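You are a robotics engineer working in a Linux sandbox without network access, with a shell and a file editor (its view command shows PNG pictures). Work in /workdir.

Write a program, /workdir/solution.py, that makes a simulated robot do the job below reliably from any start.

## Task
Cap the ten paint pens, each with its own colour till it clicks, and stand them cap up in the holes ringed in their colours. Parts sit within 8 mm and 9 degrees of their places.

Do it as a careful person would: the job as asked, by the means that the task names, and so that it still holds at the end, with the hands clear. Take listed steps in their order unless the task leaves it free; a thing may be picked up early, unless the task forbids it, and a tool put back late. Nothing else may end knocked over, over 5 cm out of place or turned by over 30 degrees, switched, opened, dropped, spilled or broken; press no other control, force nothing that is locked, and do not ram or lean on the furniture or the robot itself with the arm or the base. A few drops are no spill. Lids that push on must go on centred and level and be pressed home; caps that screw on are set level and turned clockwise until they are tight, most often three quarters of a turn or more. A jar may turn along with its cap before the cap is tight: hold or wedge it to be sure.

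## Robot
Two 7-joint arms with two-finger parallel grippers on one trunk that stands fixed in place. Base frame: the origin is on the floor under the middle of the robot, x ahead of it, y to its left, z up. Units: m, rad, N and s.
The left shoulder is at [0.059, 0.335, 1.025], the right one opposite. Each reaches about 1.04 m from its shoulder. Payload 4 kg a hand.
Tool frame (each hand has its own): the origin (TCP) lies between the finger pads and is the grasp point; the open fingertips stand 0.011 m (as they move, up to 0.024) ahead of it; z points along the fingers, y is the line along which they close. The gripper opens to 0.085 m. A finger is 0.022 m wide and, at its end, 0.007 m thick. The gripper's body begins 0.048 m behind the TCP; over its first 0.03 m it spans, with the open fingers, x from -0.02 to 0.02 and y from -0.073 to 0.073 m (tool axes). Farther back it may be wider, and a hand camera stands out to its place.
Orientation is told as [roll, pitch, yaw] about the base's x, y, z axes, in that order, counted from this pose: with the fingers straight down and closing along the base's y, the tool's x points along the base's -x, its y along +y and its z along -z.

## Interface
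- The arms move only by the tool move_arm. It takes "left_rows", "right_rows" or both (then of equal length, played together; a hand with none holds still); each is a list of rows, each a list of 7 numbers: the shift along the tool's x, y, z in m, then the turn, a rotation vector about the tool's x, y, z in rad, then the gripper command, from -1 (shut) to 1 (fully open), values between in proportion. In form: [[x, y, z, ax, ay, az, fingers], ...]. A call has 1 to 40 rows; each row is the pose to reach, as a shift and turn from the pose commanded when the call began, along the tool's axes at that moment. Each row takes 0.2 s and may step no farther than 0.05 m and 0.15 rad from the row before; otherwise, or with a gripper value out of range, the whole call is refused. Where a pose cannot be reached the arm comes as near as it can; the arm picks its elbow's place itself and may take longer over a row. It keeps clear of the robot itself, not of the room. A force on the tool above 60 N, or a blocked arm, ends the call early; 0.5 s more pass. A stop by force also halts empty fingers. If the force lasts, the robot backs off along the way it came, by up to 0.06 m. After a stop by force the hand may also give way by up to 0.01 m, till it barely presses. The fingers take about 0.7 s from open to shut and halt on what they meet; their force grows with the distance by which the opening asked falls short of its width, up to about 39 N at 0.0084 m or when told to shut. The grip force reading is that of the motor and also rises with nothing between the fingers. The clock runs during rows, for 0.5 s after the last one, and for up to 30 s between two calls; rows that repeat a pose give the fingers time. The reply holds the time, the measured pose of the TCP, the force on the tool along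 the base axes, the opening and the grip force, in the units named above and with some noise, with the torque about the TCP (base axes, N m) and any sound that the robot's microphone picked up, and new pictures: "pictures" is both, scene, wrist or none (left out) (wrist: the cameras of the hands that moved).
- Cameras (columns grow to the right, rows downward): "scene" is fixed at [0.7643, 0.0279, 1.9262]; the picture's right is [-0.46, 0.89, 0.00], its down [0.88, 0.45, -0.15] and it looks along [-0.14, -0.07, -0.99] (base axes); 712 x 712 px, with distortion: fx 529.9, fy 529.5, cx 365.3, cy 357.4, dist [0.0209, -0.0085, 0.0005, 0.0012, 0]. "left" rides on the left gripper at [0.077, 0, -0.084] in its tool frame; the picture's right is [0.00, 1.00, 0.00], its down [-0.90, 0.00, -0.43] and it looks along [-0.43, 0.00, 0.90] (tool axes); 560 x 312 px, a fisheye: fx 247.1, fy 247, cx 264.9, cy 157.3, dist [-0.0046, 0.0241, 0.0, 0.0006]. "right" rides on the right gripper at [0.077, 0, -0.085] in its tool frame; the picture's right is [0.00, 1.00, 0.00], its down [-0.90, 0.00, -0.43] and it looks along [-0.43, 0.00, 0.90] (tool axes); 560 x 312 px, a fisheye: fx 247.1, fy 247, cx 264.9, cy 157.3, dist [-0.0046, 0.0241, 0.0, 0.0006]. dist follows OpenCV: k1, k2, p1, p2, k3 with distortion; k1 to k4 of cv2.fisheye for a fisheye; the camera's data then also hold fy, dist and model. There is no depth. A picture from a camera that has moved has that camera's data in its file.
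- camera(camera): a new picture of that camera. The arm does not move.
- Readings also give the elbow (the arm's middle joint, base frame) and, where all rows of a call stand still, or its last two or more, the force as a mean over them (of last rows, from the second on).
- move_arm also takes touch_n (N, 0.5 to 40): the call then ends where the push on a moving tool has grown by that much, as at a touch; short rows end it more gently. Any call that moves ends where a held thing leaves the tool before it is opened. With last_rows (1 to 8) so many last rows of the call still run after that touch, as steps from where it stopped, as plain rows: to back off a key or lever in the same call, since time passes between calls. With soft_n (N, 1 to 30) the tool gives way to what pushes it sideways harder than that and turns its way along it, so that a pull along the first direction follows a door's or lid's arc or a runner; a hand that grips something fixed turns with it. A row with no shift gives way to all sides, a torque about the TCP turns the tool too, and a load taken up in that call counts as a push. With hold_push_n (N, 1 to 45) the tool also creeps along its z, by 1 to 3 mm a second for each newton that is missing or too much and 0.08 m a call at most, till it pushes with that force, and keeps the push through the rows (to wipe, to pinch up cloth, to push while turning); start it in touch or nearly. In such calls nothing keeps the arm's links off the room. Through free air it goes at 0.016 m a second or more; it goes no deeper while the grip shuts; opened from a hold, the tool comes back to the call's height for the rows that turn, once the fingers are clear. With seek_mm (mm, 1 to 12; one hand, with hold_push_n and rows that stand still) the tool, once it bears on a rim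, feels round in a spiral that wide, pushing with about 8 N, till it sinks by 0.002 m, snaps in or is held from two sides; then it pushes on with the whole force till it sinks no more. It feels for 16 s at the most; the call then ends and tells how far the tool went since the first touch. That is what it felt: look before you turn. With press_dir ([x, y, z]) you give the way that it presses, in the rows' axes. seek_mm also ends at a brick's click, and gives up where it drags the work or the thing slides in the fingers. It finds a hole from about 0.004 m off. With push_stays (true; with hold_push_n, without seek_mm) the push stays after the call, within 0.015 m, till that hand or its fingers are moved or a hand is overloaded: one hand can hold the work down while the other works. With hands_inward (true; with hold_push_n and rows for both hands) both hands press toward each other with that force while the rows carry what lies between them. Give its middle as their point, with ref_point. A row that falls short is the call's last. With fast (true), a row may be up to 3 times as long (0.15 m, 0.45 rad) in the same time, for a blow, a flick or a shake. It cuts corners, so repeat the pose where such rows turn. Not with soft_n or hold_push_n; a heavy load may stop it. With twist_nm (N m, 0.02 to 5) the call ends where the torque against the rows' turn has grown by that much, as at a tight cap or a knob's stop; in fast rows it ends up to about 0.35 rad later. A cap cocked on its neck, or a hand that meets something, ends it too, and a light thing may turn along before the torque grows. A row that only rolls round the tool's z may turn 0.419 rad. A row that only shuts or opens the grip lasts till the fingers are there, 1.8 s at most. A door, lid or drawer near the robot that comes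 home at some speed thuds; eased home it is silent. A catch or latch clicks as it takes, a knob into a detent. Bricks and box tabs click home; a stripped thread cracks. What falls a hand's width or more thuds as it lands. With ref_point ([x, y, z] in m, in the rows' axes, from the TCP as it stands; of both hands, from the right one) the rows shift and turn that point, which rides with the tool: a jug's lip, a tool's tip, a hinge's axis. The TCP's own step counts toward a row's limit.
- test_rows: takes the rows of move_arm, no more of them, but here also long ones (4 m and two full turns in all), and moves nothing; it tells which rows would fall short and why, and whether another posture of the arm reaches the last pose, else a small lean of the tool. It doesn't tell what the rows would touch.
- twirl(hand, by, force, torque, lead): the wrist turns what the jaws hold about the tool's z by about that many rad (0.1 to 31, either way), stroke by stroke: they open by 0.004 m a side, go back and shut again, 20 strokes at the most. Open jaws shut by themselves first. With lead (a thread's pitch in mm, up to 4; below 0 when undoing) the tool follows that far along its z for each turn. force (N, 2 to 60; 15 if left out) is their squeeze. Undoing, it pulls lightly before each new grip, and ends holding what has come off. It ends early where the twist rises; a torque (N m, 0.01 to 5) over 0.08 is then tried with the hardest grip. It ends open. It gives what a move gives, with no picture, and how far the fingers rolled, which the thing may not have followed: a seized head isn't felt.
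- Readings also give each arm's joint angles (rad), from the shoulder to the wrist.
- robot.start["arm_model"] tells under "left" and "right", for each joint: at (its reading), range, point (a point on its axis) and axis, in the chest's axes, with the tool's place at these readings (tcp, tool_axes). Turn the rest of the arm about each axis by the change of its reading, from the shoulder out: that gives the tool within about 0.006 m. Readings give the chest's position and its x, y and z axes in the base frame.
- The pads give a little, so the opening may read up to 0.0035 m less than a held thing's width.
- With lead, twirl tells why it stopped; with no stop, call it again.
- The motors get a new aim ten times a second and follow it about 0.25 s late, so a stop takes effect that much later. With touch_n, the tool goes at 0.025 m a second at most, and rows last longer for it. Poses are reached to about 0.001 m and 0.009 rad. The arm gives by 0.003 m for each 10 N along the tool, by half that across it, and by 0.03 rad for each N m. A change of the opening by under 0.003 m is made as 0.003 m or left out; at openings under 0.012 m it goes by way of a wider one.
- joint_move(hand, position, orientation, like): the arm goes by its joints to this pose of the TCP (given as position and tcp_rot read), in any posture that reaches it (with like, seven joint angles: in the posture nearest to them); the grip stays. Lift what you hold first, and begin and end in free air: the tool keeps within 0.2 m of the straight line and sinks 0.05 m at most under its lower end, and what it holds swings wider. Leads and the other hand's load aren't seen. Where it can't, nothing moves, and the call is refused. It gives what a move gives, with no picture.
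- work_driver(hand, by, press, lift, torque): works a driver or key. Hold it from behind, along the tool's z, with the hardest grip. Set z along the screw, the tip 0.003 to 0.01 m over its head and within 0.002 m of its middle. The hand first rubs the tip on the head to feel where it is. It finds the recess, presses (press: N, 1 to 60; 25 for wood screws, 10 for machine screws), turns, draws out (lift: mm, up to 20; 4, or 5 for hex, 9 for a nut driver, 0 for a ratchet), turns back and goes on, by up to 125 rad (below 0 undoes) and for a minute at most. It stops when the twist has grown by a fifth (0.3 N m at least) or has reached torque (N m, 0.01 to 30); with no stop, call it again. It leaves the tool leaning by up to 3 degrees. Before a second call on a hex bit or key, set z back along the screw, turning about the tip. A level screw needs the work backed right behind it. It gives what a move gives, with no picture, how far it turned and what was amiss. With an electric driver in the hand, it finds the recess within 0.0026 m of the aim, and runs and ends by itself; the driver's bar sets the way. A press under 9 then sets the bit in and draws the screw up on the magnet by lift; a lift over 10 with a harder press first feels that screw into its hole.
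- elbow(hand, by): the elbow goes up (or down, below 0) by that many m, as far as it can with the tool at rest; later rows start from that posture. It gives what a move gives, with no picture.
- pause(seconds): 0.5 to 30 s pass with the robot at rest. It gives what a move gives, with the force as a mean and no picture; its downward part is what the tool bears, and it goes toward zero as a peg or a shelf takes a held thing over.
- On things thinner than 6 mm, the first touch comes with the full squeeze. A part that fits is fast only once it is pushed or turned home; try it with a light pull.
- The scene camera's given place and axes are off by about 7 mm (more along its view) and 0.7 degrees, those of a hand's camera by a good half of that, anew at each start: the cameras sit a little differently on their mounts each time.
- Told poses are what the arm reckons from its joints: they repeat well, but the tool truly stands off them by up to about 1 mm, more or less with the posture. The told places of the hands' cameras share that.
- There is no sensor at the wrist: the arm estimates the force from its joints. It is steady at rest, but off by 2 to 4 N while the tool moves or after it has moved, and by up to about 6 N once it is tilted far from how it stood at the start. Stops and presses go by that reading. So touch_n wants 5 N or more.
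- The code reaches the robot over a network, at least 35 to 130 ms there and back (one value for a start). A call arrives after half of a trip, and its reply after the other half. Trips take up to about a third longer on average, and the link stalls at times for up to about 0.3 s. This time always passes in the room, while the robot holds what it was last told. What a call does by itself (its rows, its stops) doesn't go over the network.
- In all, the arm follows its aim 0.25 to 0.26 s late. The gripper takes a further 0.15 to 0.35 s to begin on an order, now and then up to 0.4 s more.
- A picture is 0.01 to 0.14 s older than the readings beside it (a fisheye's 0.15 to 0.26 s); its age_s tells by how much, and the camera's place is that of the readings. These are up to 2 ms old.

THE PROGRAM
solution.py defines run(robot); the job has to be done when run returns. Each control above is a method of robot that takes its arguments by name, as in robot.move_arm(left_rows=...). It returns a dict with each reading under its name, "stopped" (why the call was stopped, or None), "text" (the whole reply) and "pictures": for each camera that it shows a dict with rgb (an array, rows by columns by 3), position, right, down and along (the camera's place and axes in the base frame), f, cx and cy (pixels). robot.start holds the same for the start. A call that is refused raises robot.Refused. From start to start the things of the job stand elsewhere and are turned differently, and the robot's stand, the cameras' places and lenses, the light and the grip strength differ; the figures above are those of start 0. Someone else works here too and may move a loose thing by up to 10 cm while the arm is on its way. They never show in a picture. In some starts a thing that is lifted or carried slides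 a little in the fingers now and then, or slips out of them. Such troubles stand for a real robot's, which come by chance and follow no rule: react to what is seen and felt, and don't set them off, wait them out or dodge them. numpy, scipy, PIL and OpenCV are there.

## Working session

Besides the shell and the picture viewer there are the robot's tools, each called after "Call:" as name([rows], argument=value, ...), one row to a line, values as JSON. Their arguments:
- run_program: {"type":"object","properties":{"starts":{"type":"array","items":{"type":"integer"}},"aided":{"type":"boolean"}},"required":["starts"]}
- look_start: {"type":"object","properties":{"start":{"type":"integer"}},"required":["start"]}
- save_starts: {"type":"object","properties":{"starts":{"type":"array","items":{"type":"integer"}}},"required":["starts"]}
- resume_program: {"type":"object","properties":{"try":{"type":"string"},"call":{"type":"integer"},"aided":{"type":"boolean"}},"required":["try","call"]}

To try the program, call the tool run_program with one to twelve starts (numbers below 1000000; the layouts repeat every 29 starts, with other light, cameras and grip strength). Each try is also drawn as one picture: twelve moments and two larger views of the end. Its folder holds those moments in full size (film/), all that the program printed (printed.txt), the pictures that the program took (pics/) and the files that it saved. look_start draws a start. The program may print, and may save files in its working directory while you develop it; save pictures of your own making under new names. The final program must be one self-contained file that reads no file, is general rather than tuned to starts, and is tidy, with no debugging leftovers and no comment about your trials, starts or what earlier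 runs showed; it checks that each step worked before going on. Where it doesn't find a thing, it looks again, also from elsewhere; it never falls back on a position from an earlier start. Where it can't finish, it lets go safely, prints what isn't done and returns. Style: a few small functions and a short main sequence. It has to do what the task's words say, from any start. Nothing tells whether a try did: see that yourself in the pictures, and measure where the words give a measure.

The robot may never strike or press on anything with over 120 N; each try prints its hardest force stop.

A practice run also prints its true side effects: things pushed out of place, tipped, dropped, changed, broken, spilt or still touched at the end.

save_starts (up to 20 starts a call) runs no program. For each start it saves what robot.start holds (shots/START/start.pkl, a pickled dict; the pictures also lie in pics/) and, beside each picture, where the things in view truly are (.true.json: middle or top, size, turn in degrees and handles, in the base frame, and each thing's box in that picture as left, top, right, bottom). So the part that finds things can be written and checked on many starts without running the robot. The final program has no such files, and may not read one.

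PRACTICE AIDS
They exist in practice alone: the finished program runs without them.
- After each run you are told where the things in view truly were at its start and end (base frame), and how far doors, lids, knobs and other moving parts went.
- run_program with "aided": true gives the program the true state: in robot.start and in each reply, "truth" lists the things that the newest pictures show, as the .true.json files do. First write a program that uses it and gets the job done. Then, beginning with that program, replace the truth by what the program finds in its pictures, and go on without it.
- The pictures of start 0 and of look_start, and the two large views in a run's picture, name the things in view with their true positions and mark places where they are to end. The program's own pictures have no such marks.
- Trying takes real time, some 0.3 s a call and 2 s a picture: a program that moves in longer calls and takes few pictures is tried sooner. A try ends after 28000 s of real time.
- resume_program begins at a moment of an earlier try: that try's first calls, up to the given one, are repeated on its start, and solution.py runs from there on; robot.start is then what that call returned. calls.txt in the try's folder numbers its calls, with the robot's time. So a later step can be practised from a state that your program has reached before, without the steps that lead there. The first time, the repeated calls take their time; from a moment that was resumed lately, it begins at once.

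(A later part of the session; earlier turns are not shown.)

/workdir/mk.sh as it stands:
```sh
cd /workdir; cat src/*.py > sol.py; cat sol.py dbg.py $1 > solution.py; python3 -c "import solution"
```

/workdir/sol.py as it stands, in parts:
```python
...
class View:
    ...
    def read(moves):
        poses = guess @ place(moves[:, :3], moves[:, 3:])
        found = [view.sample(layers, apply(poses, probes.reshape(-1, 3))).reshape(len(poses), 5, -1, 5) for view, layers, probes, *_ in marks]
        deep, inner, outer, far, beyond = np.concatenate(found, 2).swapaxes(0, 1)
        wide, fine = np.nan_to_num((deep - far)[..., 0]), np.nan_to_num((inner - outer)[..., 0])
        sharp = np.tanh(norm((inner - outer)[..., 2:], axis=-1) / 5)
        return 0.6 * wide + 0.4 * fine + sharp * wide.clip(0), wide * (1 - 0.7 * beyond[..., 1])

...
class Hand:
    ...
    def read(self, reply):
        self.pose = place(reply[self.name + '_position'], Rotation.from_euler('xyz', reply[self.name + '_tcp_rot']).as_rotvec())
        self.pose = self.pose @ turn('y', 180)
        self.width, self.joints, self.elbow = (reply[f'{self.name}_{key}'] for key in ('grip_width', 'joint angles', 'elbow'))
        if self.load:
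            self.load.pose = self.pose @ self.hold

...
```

```bash
cd /workdir && cat src/e_plan.py
```

```text
# ---------------------------------------------------------------- planning

HOVER, APART, TIP = 0.07, 0.075, fingertip(0.016)


def hold_at(station, deep, lean):
    """A rod's pose in the tool frame: gripped at station along it, the fingertips deep past its axis.

    At lean 0 its x axis points to the camera's side, at 90 into the hand.
    """
    return shift(z=TIP - deep) @ turn('y', lean) @ shift(x=-station)


def holds_across(*stations):
    return [hold_at(station, 0.009, lean) for station in stations for lean in (0, 180)]


def lean_of(hold):
    return np.degrees(np.arctan2(-hold[2, 0], hold[0, 0]))


def centred(hold):
    """The nearest pose that shut fingers allow."""
    return shift(x=hold[0, 3], z=hold[2, 3]) @ (turn('y', lean_of(hold)) if abs(hold[1, 0]) < 0.7 else turn('z', 90))


def cheapest(plans):
    return min(plans, key=lambda plan: plan[0])


def tightness(gap):
    return over(-gap, -0.004, 0.0025) + over(-gap, 0, 0.001)


def plan_grip(hand, pose, radius, hold, spread, flip, balls, floor):
    """Varies a hold (station, deep, lean, roll) on a rod at pose for the most room round the fingers.

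    Returns the cost, the tool pose and the opening.
    """
    boxes = hand_boxes(2 * radius + 0.0035, radius)
    tips = np.vstack(box_corners(boxes[:4]))

    def tools(changes):
        station, deep, lean, roll = (hold + changes).T
        return pose @ turn('x', roll) @ inv(hold_at(station, deep, lean)) @ turn('z', flip)

    def cost(changes):
        poses, aside, deeper = tools(changes), np.abs(changes[:, 0]), changes[:, 1]
        return (tightness(clearance(poses, boxes, balls)) + tightness(apply(poses, tips)[..., 2].min(1) - floor + 0.002)
                + over(-deeper, 0, 0.004) + over(-hold[1] - deeper, 0.002, 0.001) + over(deeper, 0, 0.003)
                + over(aside, 0, 0.014) + over(aside, 1.8 * spread[0], 0.002)
                + over(np.arccos(-poses[:, 2, 2].clip(-1, 1)), 0, 0.8)
                + hand.strain(poses @ shift(z=-HOVER)) + over(hand.posture(poses)[0], 0.715, 0.003)
                + 0.1 * norm(steps(inv(hand.pose) @ poses)[:, 3:], axis=1))

    best = maximise(lambda changes: -cost(changes), np.array(spread), 9, 140)[None]
    spare = clearance(tools(best), boxes, balls)[0] - 0.003
    return cost(best)[0], tools(best)[0], 2 * radius + 0.0035 + np.clip(spare, 0, 0.006)


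def plan_pick(hand, thing, table, station):
    """The best grip on an upright or lying rod; a cap with no room at its sides is taken by its two ends."""
    middle, (x, y, z) = thing.pose[:3, 3], thing.pose[:3, 0]
    balls = table.balls(but=[thing])
    distance = norm(balls[:, :3] - middle, axis=1)
    balls = balls[(distance < 0.075) | ((distance < 0.25) & (balls[:, 2] + balls[:, 3] > TABLE_Z + 0.035))]
    if thing.kind == 'cap' and middle[0] > table.strip()[1][0]:  # it may have rolled up against the clutter there
        ledge = np.array([thing.balls()[:, 0].max() + CAP_R + 0.009, middle[1], TABLE_Z + 0.009])
        balls = np.vstack([balls, beads(ledge - (0, 0.06, 0), ledge + (0, 0.06, 0), 0.009)])
    room = balls, table.floor(middle)
    if abs(z) > 0.7:
        return cheapest(plan_grip(hand, place(middle) @ turn('y', -90), CAP_R, (0.008, 0.008, 90, roll), (0.003, 0.002, 15, 35), 0, *room)
                        for roll in (0, 90, 180, 270))
    pose = place(middle) @ turn('z', np.degrees(np.arctan2(y, x))) @ turn('y', -np.degrees(np.arcsin(z)))
    hold = station, 0.006 if thing.kind == 'cap' else 0.009, 0, 180
    best = cheapest(plan_grip(hand, pose, CAP_R, hold, (0.01, 0.003, 15, 12), flip, *room) for flip in (0, 180))
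    if thing.kind == 'cap' and best[0] > 1:
        cost, *endwise = cheapest(plan_grip(hand, pose @ turn('z', 90), CAP_HALF + 0.001, (0, 0.008, 0, 180), (0.004, 0.003, 15, 0), flip, *room)
                                  for flip in (0, 180))
        best = cheapest([best, (cost + 0.3, *endwise)])
    return best


def beside(holder_pose, pose):
    """A place for the second hand from which it can come straight in to pose."""
    return place(APART * (holder_pose[:3, 2] - pose[:3, 2])) @ pose


def lead_in(hand, grip, pen=np.eye(4)):
    """Where a hand begins its straight way to a grip at the pen: a cap comes along the pen, empty fingers from behind."""
    return place(0.045 * pen[:3, 0]) @ grip if hand.load else grip @ shift(z=-0.04)


def hidden(points):
    """How far points in a hand's tool frame lie behind its fingers or outside its camera's picture."""
    x, y, z = np.moveaxis(points - CAMERA, -1, 0)
    up, side = x / z.clip(0.01), np.abs(y) / z.clip(0.01)
    return (over(-up, 0.55 + 0.3 * side.clip(max=0.7), 0.2) + over(up, 0.12, 0.1) + over(side, 1.3, 0.2)).mean(-1)


def plan_show(holder, second, grip):
    """Where the second hand waits beside its grip so that each camera sees the other's load, all in the pen's frame."""
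    first = inv(holder.hold)
    along, ahead, away = np.array(list(itertools.product(np.linspace(-0.12, 0.06, 10), (0, 0.035, 0.07), (0, 0.025, 0.05)))).T
    poses = place(away[:, None] * first[:3, 2]) @ beside(first, grip) @ shift(x=along, z=ahead)
    cost = (hidden(apply(inv(poses), np.linspace((-0.05, 0, 0), (0.07, 0, 0), 5))) + np.abs(along) + 3 * ahead + 5 * away
            + over(-clearance(poses, second.boxes(), holder.balls(first, loaded=True)), -0.035, 0.01))
    if second.load:
        cost += 2 * hidden(apply(inv(first) @ poses @ second.hold, rod((-CAP_HALF, 0), (CAP_HALF, 0))))
    return cost.min(), poses[cost.argmin()]


def plan_meeting(holder, second, holds, centre):
    """Places holder's pen in the air for the second hand to have it in one of holds.

    Returns the cost, the pen's pose, and in its frame the second hand's waiting pose, its roll about the pen and the hold.
    """
    options = list(itertools.product(range(0, 360, 30), holds))
    grips = np.array([turn('x', roll) @ inv(hold) for roll, hold in options])
    first = inv(holder.hold)
    gaps = clearance(grips, second.boxes(), holder.balls(first))
    between = np.degrees(np.arccos((grips[:, :3, 1] @ first[:3, 1]).clip(-1, 1)))
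    awkward = tightness(gaps - 0.003) + ((between - 90) / 40) ** 2
    heading, rise, spin = np.array(list(itertools.product(range(0, 360, 20), range(-45, 61, 15), range(0, 360, 20)))).T
    pens = place(centre) @ turn('z', heading) @ turn('y', -rise) @ turn('x', spin) @ shift(x=-0.02)

    def cost(hand, poses):
        lowest = apply(poses, np.vstack(box_corners(hand_boxes(0.03)[4:])))[..., 2].min(-1)
        return (hand.strain(poses) + over(poses[:, 2, 2], -0.6, 0.4) + over(hand.side * poses[:, 1, 2], -0.4, 0.3)
                + over(-lowest, -0.96, 0.02) + bool(hand.load) * over(centre[0] - poses[:, 0, 3], 0.04, 0.05))

    own = cost(holder, pens @ first) + (rise / 90) ** 2
    pens, own = pens[np.argsort(own)[:250]], np.sort(own)[:250]
    plans = []
    for k in np.argsort(awkward)[:24]:
        unseen, show = plan_show(holder, second, grips[k])
        start = lead_in(second, grips[k])
        waiting = np.max([cost(second, pens @ pose) for pose in (show, beside(first, start), start)], 0)
        total = own + awkward[k] + unseen + waiting + cost(second, pens @ grips[k])
        plans.append((total.min(), pens[total.argmin()], show, *options[k]))
    return cheapest(plans)


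def plan_standing(hand, hold, table, colour):
    """The cost and tool pose of the easiest way to stand a pen that is held so."""
    yaw, short = np.array(list(itertools.product(range(0, 360, 10), (0, 0.007, 0.014)))).T
    poses = table.seat(colour) @ turn('x', yaw) @ shift(x=short) @ inv(hold)
    balls = np.vstack([table.stand.balls()] + [table.pens[other].balls() for other in table.stood])
    cost = (hand.strain(poses) + hand.strain(shift(z=0.145 - short) @ poses) + 60 * short
            + tightness(clearance(poses, hand_boxes(0.026), balls) - 0.002)
            + over(np.arccos(-poses[:, 2, 2].clip(-1, 1)), 0, 0.9) + over(poses[:, 2, 2], -0.5, 0.05))
    return cost.min(), poses[cost.argmin()]


def plan_watch(watcher, hole, worker, pose):
    """A pose from which to see a pen go into its hole, clear of the hand at pose that brings it."""
    heading, tilt = np.array(list(itertools.product(range(20, 130, 10), (45, 55)))).T
    poses = aim(hole + (0, 0, 0.04), 0.21, -watcher.side * heading, tilt)
    gaps = clearance(poses, hand_boxes(0.03), np.vstack([worker.balls(shift(z=z) @ pose) for z in (0, 0.07, 0.145)]))
    sideways = np.abs(unit(poses[:, :2, 2]) @ pose[:2, 1])
    return poses[np.argmin(watcher.strain(poses) + over(-gaps, -0.07, 0.02) + over(-sideways, -1, 0.5))]


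def inward(hand, pose, table):
    """The pose, moved away from the table's edge if the hand would carry its load near it."""
    return shift(x=max(table.edge + 0.15 - (pose @ hand.hold)[0, 3], 0)) @ pose if hand.load else pose


def plan_lift(hand, goal, table):
    """A route to goal that is just high enough to pass over what stands on the table."""
    standing = np.array([table.pens[colour].pose[:2, 3] for colour in table.stood]).reshape(-1, 2)
    for height in (0, 0.88, 0.94, 1.0, SAFE_Z):
        start, end = hand.raised(hand.pose, height), hand.raised(goal, height)
        route = [start, inward(hand, start, table) if norm(start[:2, 3] - end[:2, 3]) > 0.1 else start, end]
        points = apply(np.vstack([start[None], *hand.legs(route)[1:]]), hand.balls(loaded=True)[:, :3]).reshape(-1, 3)
        near = (norm(points[:, None, :2] - standing, axis=2) < 0.06).any(1)
        if (points[:, 2] > TABLE_Z + np.where(near, 0.175, 0.055)).all():
            break
    return [*route, goal]


def plan_routes(goals, table):
    """Routes for both hands that keep them off the table's things and off each other, the best first."""
    plans = [{hand: plan_lift(hand, goal, table) for hand, goal in goals.items()}]
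    for apart in (0.06, 0.12, 0.2):
        plans.append({})
        for hand, goal in goals.items():
            start, end = (hand.raised(pose, SAFE_Z) for pose in (hand.pose, goal))
            plans[-1][hand] = [start, *(shift(y=apart * hand.side) @ pose for pose in (start, end)), end, goal]
    costs = [2 * k + crowding(routes) for k, routes in enumerate(plans)]
    return [plans[k] for k in np.argsort(costs) if costs[k] < min(costs) + 7]


def plan_laying(hand, table):
    """The tool pose that sets the hand's load down on a free patch of cloth, as flat as the hand can tilt it."""
    low, high = table.strip(-0.08)
    x, y = np.array(list(itertools.product(np.linspace(low[0], high[0], 8), np.linspace(low[1], high[1], 50)))).T
    spots, balls = np.c_[x, y, np.full(len(x), TABLE_Z)], table.balls(but=[hand.load])
    tilt = min(range(-30, 46), key=lambda tilt: abs((turn('y', tilt) @ hand.hold)[2, 0]) + 0.001 * abs(tilt))
    poses = aim(spots, 0, -20 * hand.side, tilt) @ place(-hand.hold[:3, 3])
    lowest = apply(poses @ hand.hold, np.vstack([points for _, points in hand.load.parts()]))[..., 2].min(1)
    poses = shift(z=TABLE_Z + 0.001 - lowest) @ poses
    room = (norm(spots[:, None, :2] - balls[:, :2], axis=2) - np.where(balls[:, 2] > TABLE_Z + 0.06, 0.06, 0)).min(1, initial=1)
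    cost = (over(-room, -0.05 if hand.load.kind == 'cap' else -0.09, 0.005) + over(-clearance(poses, hand.boxes(), balls), -0.015, 0.003)
            + hand.strain(poses @ shift(z=-HOVER)) + over(table.edge - x, -0.15, 0.05) + 5 * norm(spots - hand.pose[:3, 3], axis=1)
            + [100 * (table.floor(spot) > TABLE_Z) for spot in spots])
    return poses[cost.argmin()]
```

```bash
cd /workdir && cat src/f_job.py src/g_run.py
```

```text
# ---------------------------------------------------------------- the job

def clicked(reply):
    return 'snap' in str(reply.get('heard'))


class Job:
    def __init__(self, robot):
        self.rig, self.headings = Rig(robot), itertools.cycle((0, -25, 15))
        self.tolerance = np.inf  # the highest cost at which a grip is tried
        self.table = Table(front_edge([View(robot.start['pictures'][hand.name], hand) for hand in self.rig.hands]))

    def loads(self):
        return [hand.load for hand in self.rig.hands if hand.load]

    def travel(self, goals):
        """Takes the hands to their goals; a hand with no goal waits at its side of the table."""
        waits = {hand: aim((self.table.edge + 0.17, 0.42 * hand.side, 0.9 if hand.load else 1.0), 0, tilt=15) for hand in self.rig.hands}
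        goals = waits | goals
        self.rig.lift_elbows()
        for unwind in (any(hand.joints[5] < 0 for hand in goals), True):
            if unwind:
                self.rig.move(plan_routes({hand: aim((0.58, 0.38 * hand.side, 1.12), 0) for hand in goals}, self.table)[0], settle=1)
                self.rig.unwind()
            for routes in plan_routes(goals, self.table):
                if not (short := self.rig.falling_short(routes)):
                    return self.rig.go(routes)
        for hand in short:
            hand.shunned.append(goals[hand])
        raise Setback(f'the {short[0].name} hand cannot reach its goal')

    def table_views(self, *hands):
        pieces = [piece for load in self.loads() for piece in load.pieces()]
        return [view.without(pieces, 3) for view in self.rig.look(*hands)]

    def survey(self):
        """Pictures of the whole work area, each time from other places."""
        views, heading = [], next(self.headings)
        for x, y in ((0.02, 0.38), (0.12, 0.18), (0.23, 0.36)):
            poses = {hand: aim((self.table.edge + x, y * hand.side, TABLE_Z), 0.25, heading * hand.side, 20) for hand in self.rig.hands}
            self.travel({hand: hand.raised(pose, SAFE_Z if hand.load else 0) for hand, pose in poses.items()})
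            views += self.table_views(*self.rig.hands)
        return views

    def prepare(self):
        """Calibrates both cameras on the stand's rings and finds everything."""
        stand = self.table.stand
        for _ in range(4):
            overview = self.survey()
            stand.pose = slide(stand, self.table.guesses(stand, overview, *self.table.strip())[0], overview, 0.004)[0]
            views = []
            for distance, tilt, twist in ((0.13, 38, -85), (0.19, 42, 0), (0.13, 38, 85)):
                self.travel({hand: aim(stand.pose[:3, 3], distance, -70 * hand.side, tilt, twist * hand.side) for hand in self.rig.hands})
                views += self.rig.look(*self.rig.hands)
            if solve_mounts(self.rig.hands, views + overview, stand):
                self.table.find_all(overview)
                return
        raise Setback('the stand was not seen well enough to calibrate the cameras')

    def locate(self, thing):
        """Looks again, from other places and farther round, while the thing or the stand is lost."""
        margins = [0.05, 0.1, 0.15]
        while lost := [item for item in (thing, self.table.stand) if item.pose is None]:
            if not margins:
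                raise Hindrance(f'{lost[0]} is not to be seen')
            self.table.find_all(self.survey(), self.loads(), margins.pop(0))

    def sight_grip(self, hand, thing, station):
        """Hovers over a thing and plans the grip anew from a fresh picture; returns the grip and its opening."""
        hand.opening = 0.036
        for looks in range(3):
            cost, grip, opening = plan_pick(hand, thing, self.table, station)
            hover = grip @ shift(z=-HOVER)
            if cost > self.tolerance:
                raise Hindrance(f'there is no room to grip {thing}')
            if looks and offset(hand.pose, hover, 0.045, 0.5) < 1:
                break
            self.travel({hand: hover})
            if looks < 2:
                self.table.refresh(thing, self.table_views(hand), self.loads())
        return grip, opening

    def grasp(self, hand, thing, station):
        """Shuts the fingers on a thing and lifts it."""
        self.locate(thing)
        grip, opening = self.sight_grip(hand, thing, station)
        hand.opening = opening
        self.rig.go({hand: [grip @ shift(z=-0.05), grip @ shift(z=-0.022)]})
        self.rig.move({hand: [grip]}, touch_n=8)
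        if norm(hand.pose[:3, 3] - grip[:3, 3]) < 0.007:
            self.rig.fingers(hand, 0)
            if 0.011 < hand.width < 0.019 < opening < 0.04 or 0.035 < hand.width < 0.042 < opening:
                hand.take(thing, thing.pose)
                return self.rig.move({hand: [shift(z=0.02) @ hand.pose, shift(z=0.02) @ hand.pose @ shift(z=-0.06)]}, settle=1)
            self.rig.fingers(hand, opening + 0.003)
        self.rig.move({hand: [hand.pose @ shift(z=-HOVER)]})
        hand.shunned.append(hand.pose)
        raise self.table.lose(thing, 'was missed')

    def pick(self, hand, thing, station=0.0):
        """Picks a thing up; what is caught by its ends or by the fingertips only is laid in the open and taken anew."""
        for _ in range(3):
            self.grasp(hand, thing, station)
            if -0.0012 < hand.width - 2 * (CAP_R if thing.kind == 'cap' else PEN_R) < 0.004:
                return
            self.put_down(hand)
        raise Setback(f'found no firm grip on {thing}')

    def release(self, hand, opening, retreat):
        hand.load = None
        self.rig.fingers(hand, opening)
        self.rig.move({hand: [hand.pose @ shift(z=-retreat)]}, settle=1)

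    def put_down(self, hand):
        """Lays the load on a free patch of cloth; a pen that is held by its end changes hands first."""
        load = hand.load
        if load.kind == 'capped pen' and abs(hand.hold[2, 0]) > 0.7 and attempt(self.hand_over, hand, holds_across(-0.012, -0.03)):
            hand = self.rig.other(hand)
        if hand.load:
            pose = plan_laying(hand, self.table)
            self.travel({hand: shift(z=0.08) @ pose})
            self.rig.go({hand: [shift(z=0.03) @ pose]})
            self.rig.move({hand: [shift(z=-0.002) @ pose]}, touch_n=7)
            load.pose = self.table.settled(load.pose)
            self.release(hand, hand.width + 0.012, HOVER)

    def check_holds(self, views):
        """Measures how each load sits in its fingers; it may have slid or swivelled there."""
        for hand in self.rig.hands:
            if hand.load:
                pose, match = fit_held(hand, views)
                if match < 0.22:
                    raise Setback(f'{hand.load} does not show in the {hand.name} hand')
                hand.take(hand.load, pose)

    def meet(self, holder, second, holds):
        """Brings the hands together and measures their loads; returns second's roll about the pen and its hold."""
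        cost, pen, show, roll, hold = plan_meeting(holder, second, holds, (np.clip(self.table.edge + 0.18, 0.64, 0.73), 0, 1.02))
        if cost > 40:
            raise Hindrance(f'the hands cannot meet at {holder.load} with these grips')
        self.travel({holder: pen @ inv(holder.hold), second: pen @ show})
        self.check_holds(self.rig.look(holder, second))
        return roll, hold

    def line_up(self, holder, second, grip):
        """Brings the second hand from beside the meeting place to where it can go straight to its grip."""
        start = lead_in(second, grip, holder.load.pose)
        self.rig.go({second: [beside(holder.pose, start), start]})

    def hand_over(self, giver, holds):
        pen, taker = giver.load, self.rig.other(giver)
        taker.opening = 0.044
        roll, hold = self.meet(giver, taker, holds)
        grip = pen.pose @ turn('x', roll) @ inv(hold)
        self.line_up(giver, taker, grip)
        self.rig.move({taker: [grip]}, settle=1)
        self.rig.fingers(taker, 0)
        if not 0.012 < taker.width < 0.021:
            self.release(taker, 0.044, HOVER)
            raise Setback(f'the {taker.name} hand missed {pen}')
        taker.take(pen, pen.pose)
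        self.release(giver, 0.032, HOVER)

    def push_home(self, hand, home, pen):
        """Feels the cap onto the pen and pushes, harder each time, till it clicks. Returns None, or how far short it stays."""
        inward, last = -pen.pose[:3, 0], home
        for push in (0.028, 0.040, 0.052):
            touch = self.rig.move({hand: [place(0.022 * inward) @ last]}, touch_n=9)
            short, last = (home[:3, 3] - hand.pose[:3, 3]) @ inward, hand.pose
            depths = [*np.arange(0.006, push, 0.006), push, push, push / 2, 0.002]
            if clicked(touch):
                return None
            if not touch['stopped'] or short > 0.012:
                break
            if clicked(self.rig.move({hand: [place(depth * inward) @ last for depth in depths]})):
                return None
        return short

    def press_cap(self, pen_hand, cap_hand):
        pen, cap = pen_hand.load, cap_hand.load
        roll, _ = self.meet(pen_hand, cap_hand, [cap_hand.hold @ shift(x=-CAP_SEAT)])
        home, outward = pen.pose @ turn('x', roll) @ shift(x=CAP_SEAT) @ inv(cap_hand.hold), pen.pose[:3, 0]
        self.line_up(pen_hand, cap_hand, home)
        short = self.push_home(cap_hand, home, pen)
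        if short is not None:
            self.rig.move({cap_hand: [place(0.06 * outward) @ home]})
            if short > 0.025:  # the nib met the closed end
                cap_hand.take(cap, cap.pose @ turn('y', 180))
            raise Setback(f'{cap} did not click; it stopped {short * 1000:.0f} mm short')
        pen.kind = 'capped pen'
        del self.table.caps[pen.colour]
        self.release(cap_hand, 0.032, HOVER)

    def stand_pen(self, hand):
        pen, watcher, table = hand.load, self.rig.other(hand), self.table
        for _ in range(3):
            grip = plan_standing(hand, hand.hold, table, pen.colour)[1]
            seat = table.seat(pen.colour)
            self.travel({hand: shift(z=seat[2, 3] + 0.145 - (grip @ hand.hold)[2, 3]) @ grip,
                         watcher: plan_watch(watcher, seat[:3, 3] - (0, 0, PEN_HALF - HOLE_DEPTH), hand, grip)})
            self.check_holds(views := self.rig.look(watcher, hand))
            table.recheck(table.stand, [view.without(pen.pieces(), 2) for view in views])
            if norm(table.seat(pen.colour)[:2, 3] - pen.pose[:2, 3]) < 0.02:
                break
        grip = plan_standing(hand, hand.hold, table, pen.colour)[1]
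        short = (grip @ hand.hold)[2, 3] - table.seat(pen.colour)[2, 3]
        above = shift(z=HOLE_DEPTH + 0.012 - short) @ grip
        self.rig.go({hand: [shift(z=0.145 - short) @ grip, above]})
        self.rig.move({hand: [shift(z=-0.006) @ grip]}, touch_n=7)
        if pen.pose[2, 3] - table.seat(pen.colour)[2, 3] > HOLE_DEPTH - 0.012:
            self.rig.move({hand: [shift(z=0.13) @ hand.pose]})
            raise Setback(f'{pen} missed its hole')
        self.release(hand, 0.026, 0.06)
        table.stood.append(pen.colour)
        pen.pose = table.seat(pen.colour)
        if fit(pen.parts()[-1:], pen.pose, self.rig.look(watcher, hand), (0.002, 0.002, 0.002, 0, 0.03, 0.03))[1] < 0.2:
            self.rig.move({hand: [shift(z=0.06) @ hand.pose]})
            table.stood.remove(pen.colour)
            raise table.lose(pen, 'does not stand in its hole')

    def easiest(self, thing, station=0.0):
        """The cost of picking a thing up with the better hand, and that hand."""
        return cheapest((plan_pick(hand, thing, self.table, station)[0], hand) for hand in self.rig.hands)

    def fetch_pen(self, hand, pen):
        other = self.rig.other(hand)
        if self.rig.holder(pen) is None:
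            self.locate(pen)
            if plan_pick(hand, pen, self.table, -0.012)[0] < plan_pick(other, pen, self.table, -0.033)[0] + 2:
                self.pick(hand, pen, -0.012)
            else:
                if other.load:
                    self.put_down(other)
                self.pick(other, pen, -0.033)
        if other.load is pen:
            self.hand_over(other, holds_across(0.004, -0.045))

    def check_mouth(self, hand):
        """Sees whether the end of the held cap that faces the camera is the dark mouth or the closed end."""
        cap, view = hand.load, self.rig.look(hand)[0]
        pose, _ = fit(cap.parts(), cap.pose, [view], (0.002, 0.0005, 0.002, 0, 0.03, 0.005))
        end = np.sign((inv(pose) @ view.pose[:, 3])[0]) * CAP_HALF
        inside, rim = np.log(view.sample(view.rgb, apply(pose, rod((end, 0.004), (end, 0.007))).reshape(2, -1, 3)).sum(-1) + 10)
        if (np.percentile(rim - inside, 35) > 0.09) == (end > 0):
            hand.take(cap, cap.pose @ turn('y', 180))

    def cap_pen(self, pen, cap):
        self.locate(cap)
        cap_hand = self.rig.holder(cap) or self.easiest(cap)[1]
        pen_hand = self.rig.other(cap_hand)
        self.fetch_pen(pen_hand, pen)
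        if cap_hand.load is None:
            self.pick(cap_hand, cap)
            self.check_mouth(cap_hand)
        self.press_cap(pen_hand, cap_hand)

    def regrip(self, pen):
        """Passes a capped pen between the hands till one has it by the cap in a way that can stand it."""
        tops = [hold_at(0.057, 0.009, 90 - tilt) for tilt in (0, 15, 25, 35, 45, 55)]
        for _ in range(5):
            holder = self.rig.holder(pen)
            by_cap = holder.station() > 0.04
            if by_cap and holder.width < 0.01565:  # the thinner barrel is between the fingers, so the cap is at the other end
                holder.take(pen, pen.pose @ shift(x=CAP_SEAT + CAP_HALF - PEN_HALF) @ turn('y', 180))
            elif by_cap and plan_standing(holder, holder.hold, self.table, pen.colour)[0] < 8:
                return holder
            own, other = ([plan_standing(hand, hold, self.table, pen.colour)[0] for hold in tops]
                          for hand in (holder, self.rig.other(holder)))
            if not by_cap and min(other) < max(5, min(own)):
                self.hand_over(holder, [tops[np.argmin(other)]])
            else:
                self.hand_over(holder, holds_across(0.018, 0.004, -0.045))
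        raise Setback(f'found no grip to stand {pen}')

    def finish_pen(self, colour):
        """Takes one pen from whatever state it is in to its hole."""
        pen = self.table.pens[colour]
        for hand in self.rig.hands:
            if hand.load and hand.load.colour != colour:
                self.put_down(hand)
            elif hand.load:
                hand.shunned.append(hand.pose)
        if pen.kind == 'pen':
            self.cap_pen(pen, self.table.caps[colour])
        self.locate(pen)
        if self.rig.holder(pen) is None:
            self.pick(self.easiest(pen, -0.012)[1], pen, -0.012)
        self.stand_pen(self.regrip(pen))
        for hand in self.rig.hands:
            hand.shunned.clear()

    def difficulty(self, colour):
        """Low where the cap is easy to take, or where standing pens would later be in the way."""
        things = [thing for thing in (self.table.pens[colour], self.table.caps.get(colour)) if thing]
        if any(thing.pose is None for thing in [*things, self.table.stand]):
            return np.inf
        room = min(norm(self.table.holes()[:, :2] - thing.pose[:2, 3], axis=1).min() for thing in things)
        return self.easiest(things[-1])[0] + 40 * min(room, 0.15)

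    def let_go(self):
        """Lays down whatever is held and parks the hands."""
        for hand in self.rig.hands:
            if hand.load:
                self.put_down(hand)
        self.travel({})


def attempt(step, *arguments, tries=1):
    """Tries a step till it works; tells whether it did."""
    for _ in range(tries):
        try:
            step(*arguments)
            return True
        except Setback as setback:
            print('Setback:', setback)
            if isinstance(setback, Hindrance):
                break
    return False


def run(robot):
    job, rounds = Job(robot), dict.fromkeys(PAINTS, 0)
    if attempt(job.prepare, tries=2):
        while todo := [colour for colour in PAINTS if colour not in job.table.stood and rounds[colour] < 4]:
            colour = min(todo, key=lambda colour: (rounds[colour], job.difficulty(colour)))
            rounds[colour] += 1
            job.tolerance = 12 * rounds[colour] ** 2
            if not attempt(job.finish_pen, colour, tries=4):
                attempt(job.let_go, tries=3)
    attempt(job.let_go, tries=3)
    undone = [colour for colour in PAINTS if colour not in job.table.stood]
    print('Not done: ' + ', '.join(undone) if undone else 'All ten pens are capped and stand in their holes.')
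```

```bash
cd /workdir && cp -r src src_v5 && bash mk.sh && python3 -m pyflakes sol.py 2>&1 | head; awk 'length>120{c++} END{print c, "lines >120"}' sol.py; awk 'length>130{print FILENAME": "FNR": "length}' src/*.py; cat edit.py; python3 - <<'E'
import ast,re,collections
s=open('sol.py').read()
t=ast.parse(s)
defs=[n.name for n in ast.walk(t) if isinstance(n,(ast.FunctionDef,ast.ClassDef))]
consts=[n.id for st in t.body if isinstance(st,ast.Assign) for tg in st.targets for n in ast.walk(tg) if isinstance(n,ast.Name)]
for d in defs+consts:
    if len(re.findall(r'\b'+d+r'\b',s))<2: print('unused',d)
E
```

```text
python3.13: No module named pyflakes
38 lines >120
src/a_geo.py: 113: 140
src/b_see.py: 164: 142
src/d_table.py: 63: 133
src/d_table.py: 81: 131
src/d_table.py: 155: 135
src/d_table.py: 211: 134
src/e_plan.py: 73: 138
src/e_plan.py: 79: 145
src/e_plan.py: 205: 137
src/e_plan.py: 206: 131
src/f_job.py: 19: 137
src/f_job.py: 24: 133
src/f_job.py: 41: 136
src/f_job.py: 54: 138
src/f_job.py: 118: 131
def sub(f,a,b,n=1):
    f='/workdir/src/'+f if '/' not in f else f
    s=open(f).read(); assert s.count(a)>=1,(f,a); open(f,'w').write(s.replace(a,b) if n==0 else s.replace(a,b,n))
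def between(f,start,end,new):
    f='/workdir/src/'+f if '/' not in f else f
    s=open(f).read(); a=s.index(start); b=s.index(end,a+1) if end else len(s); open(f,'w').write(s[:a]+new+s[b:])
unused run
unused __str__
```

```bash
cd /workdir && awk 'length>120{print FILENAME":"FNR":"length": "$0}' src/*.py
```

```text
src/a_geo.py:108:121:         bands = [rod((-PEN_HALF, PEN_R), (-0.053, PEN_R)), rod((0.019, PEN_R), (0.032, PEN_R))] if label_up else [barrel]
src/a_geo.py:113:140:             return [*body, (white, rod((0.032, 0.0066), (0.044, 0.0066), (0.055, 0.003))), (paint, rod((0.055, 0.0025), (PEN_HALF, 0.001)))]
src/b_see.py:110:127:                 cv2.fillPoly(covered, [np.round(self.pixels(outline(points, self.pose[:3, 3], 0.002)[0])).astype(np.int32)], 1)
src/b_see.py:164:142:         found = [view.sample(layers, apply(poses, probes.reshape(-1, 3))).reshape(len(poses), 5, -1, 5) for view, layers, probes, *_ in marks]
src/b_see.py:196:127:     maps = {looks: [from_above(views, names, xs, ys, height) for names in (looks, grounds_round(looks))] for looks, _ in parts}
src/c_hand.py:35:124:         gaps = np.sqrt(dx.clip(0) ** 2 + dy.clip(0) ** 2 + dz.clip(0) ** 2) + np.maximum(np.maximum(dx, dy), dz).clip(max=0)
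src/c_hand.py:50:121:     return place(target) @ turn('z', heading) @ turn('y', -tilt) @ turn('x', 180) @ turn('z', twist) @ shift(z=-distance)
src/c_hand.py:54:130:     """One arm with its gripper and camera. hold is its load's pose in the tool frame; shunned are poses that led to a setback."""
src/c_hand.py:64:128:         self.pose = place(reply[self.name + '_position'], Rotation.from_euler('xyz', reply[self.name + '_tcp_rot']).as_rotvec())
src/c_hand.py:66:126:         self.width, self.joints, self.elbow = (reply[f'{self.name}_{key}'] for key in ('grip_width', 'joint angles', 'elbow'))
src/d_table.py:45:127:         return np.array([self.edge - min(margin, 0.005), -0.62 - margin]), np.array([self.edge + 0.29 + margin, 0.62 + margin])
src/d_table.py:58:122:         return [self.resting(pose, RACK_HEIGHT - TRAY_FLOOR if self.floor(pose[:3, 3]) == TABLE_Z + TRAY_FLOOR else CAP_R)
src/d_table.py:63:133:         hiders = [pen for pen in self.pens.values() if pen.colour in self.stood or (thing.kind, thing.colour) == ('cap', pen.colour)]
src/d_table.py:81:131:         """What speaks against a find at this pose: the clutter behind the strip, earlier misses, a ring or another thing there."""
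src/d_table.py:82:127:         doubt = 0.12 * (pose[0, 3] > self.strip()[1][0]) + 0.08 * sum(norm(pose[:2, 3] - miss) < 0.02 for miss in thing.misses)
src/d_table.py:94:123:             searches.append((TABLE_Z + STAND_HEIGHT + CAP_R, self.stand.pose[:2, 3] - 0.13, self.stand.pose[:2, 3] + 0.13))
src/d_table.py:116:128:         if thing.colour and not upright and (propped := tumble(thing, pose, shown, 0.003))[1] > match + (0.03 if lost else 0.1):
src/d_table.py:155:135:         return max((pose, match), fit(thing.parts(label_up=True), guess, views, spread, 0.002, lying=True), key=lambda found: found[1])
src/d_table.py:211:134:         return np.concatenate([(view.pixels(apply(level @ moved, holes), view.told @ mounts[hands.index(view.hand)]) - pixels).ravel()
src/e_plan.py:73:138:         return cheapest(plan_grip(hand, place(middle) @ turn('y', -90), CAP_R, (0.008, 0.008, 90, roll), (0.003, 0.002, 15, 35), 0, *room)
src/e_plan.py:79:145:         cost, *endwise = cheapest(plan_grip(hand, pose @ turn('z', 90), CAP_HALF + 0.001, (0, 0.008, 0, 180), (0.004, 0.003, 15, 0), flip, *room)
src/e_plan.py:91:122:     """Where a hand begins its straight way to a grip at the pen: a cap comes along the pen, empty fingers from behind."""
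src/e_plan.py:105:126:     along, ahead, away = np.array(list(itertools.product(np.linspace(-0.12, 0.06, 10), (0, 0.035, 0.07), (0, 0.025, 0.05)))).T
src/e_plan.py:107:121:     cost = (hidden(apply(inv(poses), np.linspace((-0.05, 0, 0), (0.07, 0, 0), 5))) + np.abs(along) + 3 * ahead + 5 * away
src/e_plan.py:117:123:     Returns the cost, the pen's pose, and in its frame the second hand's waiting pose, its roll about the pen and the hold.
src/e_plan.py:204:128:     room = (norm(spots[:, None, :2] - balls[:, :2], axis=2) - np.where(balls[:, 2] > TABLE_Z + 0.06, 0.06, 0)).min(1, initial=1)
src/e_plan.py:205:137:     cost = (over(-room, -0.05 if hand.load.kind == 'cap' else -0.09, 0.005) + over(-clearance(poses, hand.boxes(), balls), -0.015, 0.003)
src/e_plan.py:206:131:             + hand.strain(poses @ shift(z=-HOVER)) + over(table.edge - x, -0.15, 0.05) + 5 * norm(spots - hand.pose[:3, 3], axis=1)
src/f_job.py:19:137:         waits = {hand: aim((self.table.edge + 0.17, 0.42 * hand.side, 0.9 if hand.load else 1.0), 0, tilt=15) for hand in self.rig.hands}
src/f_job.py:24:133:                 self.rig.move(plan_routes({hand: aim((0.58, 0.38 * hand.side, 1.12), 0) for hand in goals}, self.table)[0], settle=1)
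src/f_job.py:41:136:             poses = {hand: aim((self.table.edge + x, y * hand.side, TABLE_Z), 0.25, heading * hand.side, 20) for hand in self.rig.hands}
src/f_job.py:54:138:                 self.travel({hand: aim(stand.pose[:3, 3], distance, -70 * hand.side, tilt, twist * hand.side) for hand in self.rig.hands})
src/f_job.py:95:127:                 return self.rig.move({hand: [shift(z=0.02) @ hand.pose, shift(z=0.02) @ hand.pose @ shift(z=-0.06)]}, settle=1)
src/f_job.py:118:131:         if load.kind == 'capped pen' and abs(hand.hold[2, 0]) > 0.7 and attempt(self.hand_over, hand, holds_across(-0.012, -0.03)):
src/f_job.py:139:129:         cost, pen, show, roll, hold = plan_meeting(holder, second, holds, (np.clip(self.table.edge + 0.18, 0.64, 0.73), 0, 1.02))
src/f_job.py:166:127:         """Feels the cap onto the pen and pushes, harder each time, till it clicks. Returns None, or how far short it stays."""
src/f_job.py:244:128:         inside, rim = np.log(view.sample(view.rgb, apply(pose, rod((end, 0.004), (end, 0.007))).reshape(2, -1, 3)).sum(-1) + 10)
src/f_job.py:264:126:             if by_cap and holder.width < 0.01565:  # the thinner barrel is between the fingers, so the cap is at the other end
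```

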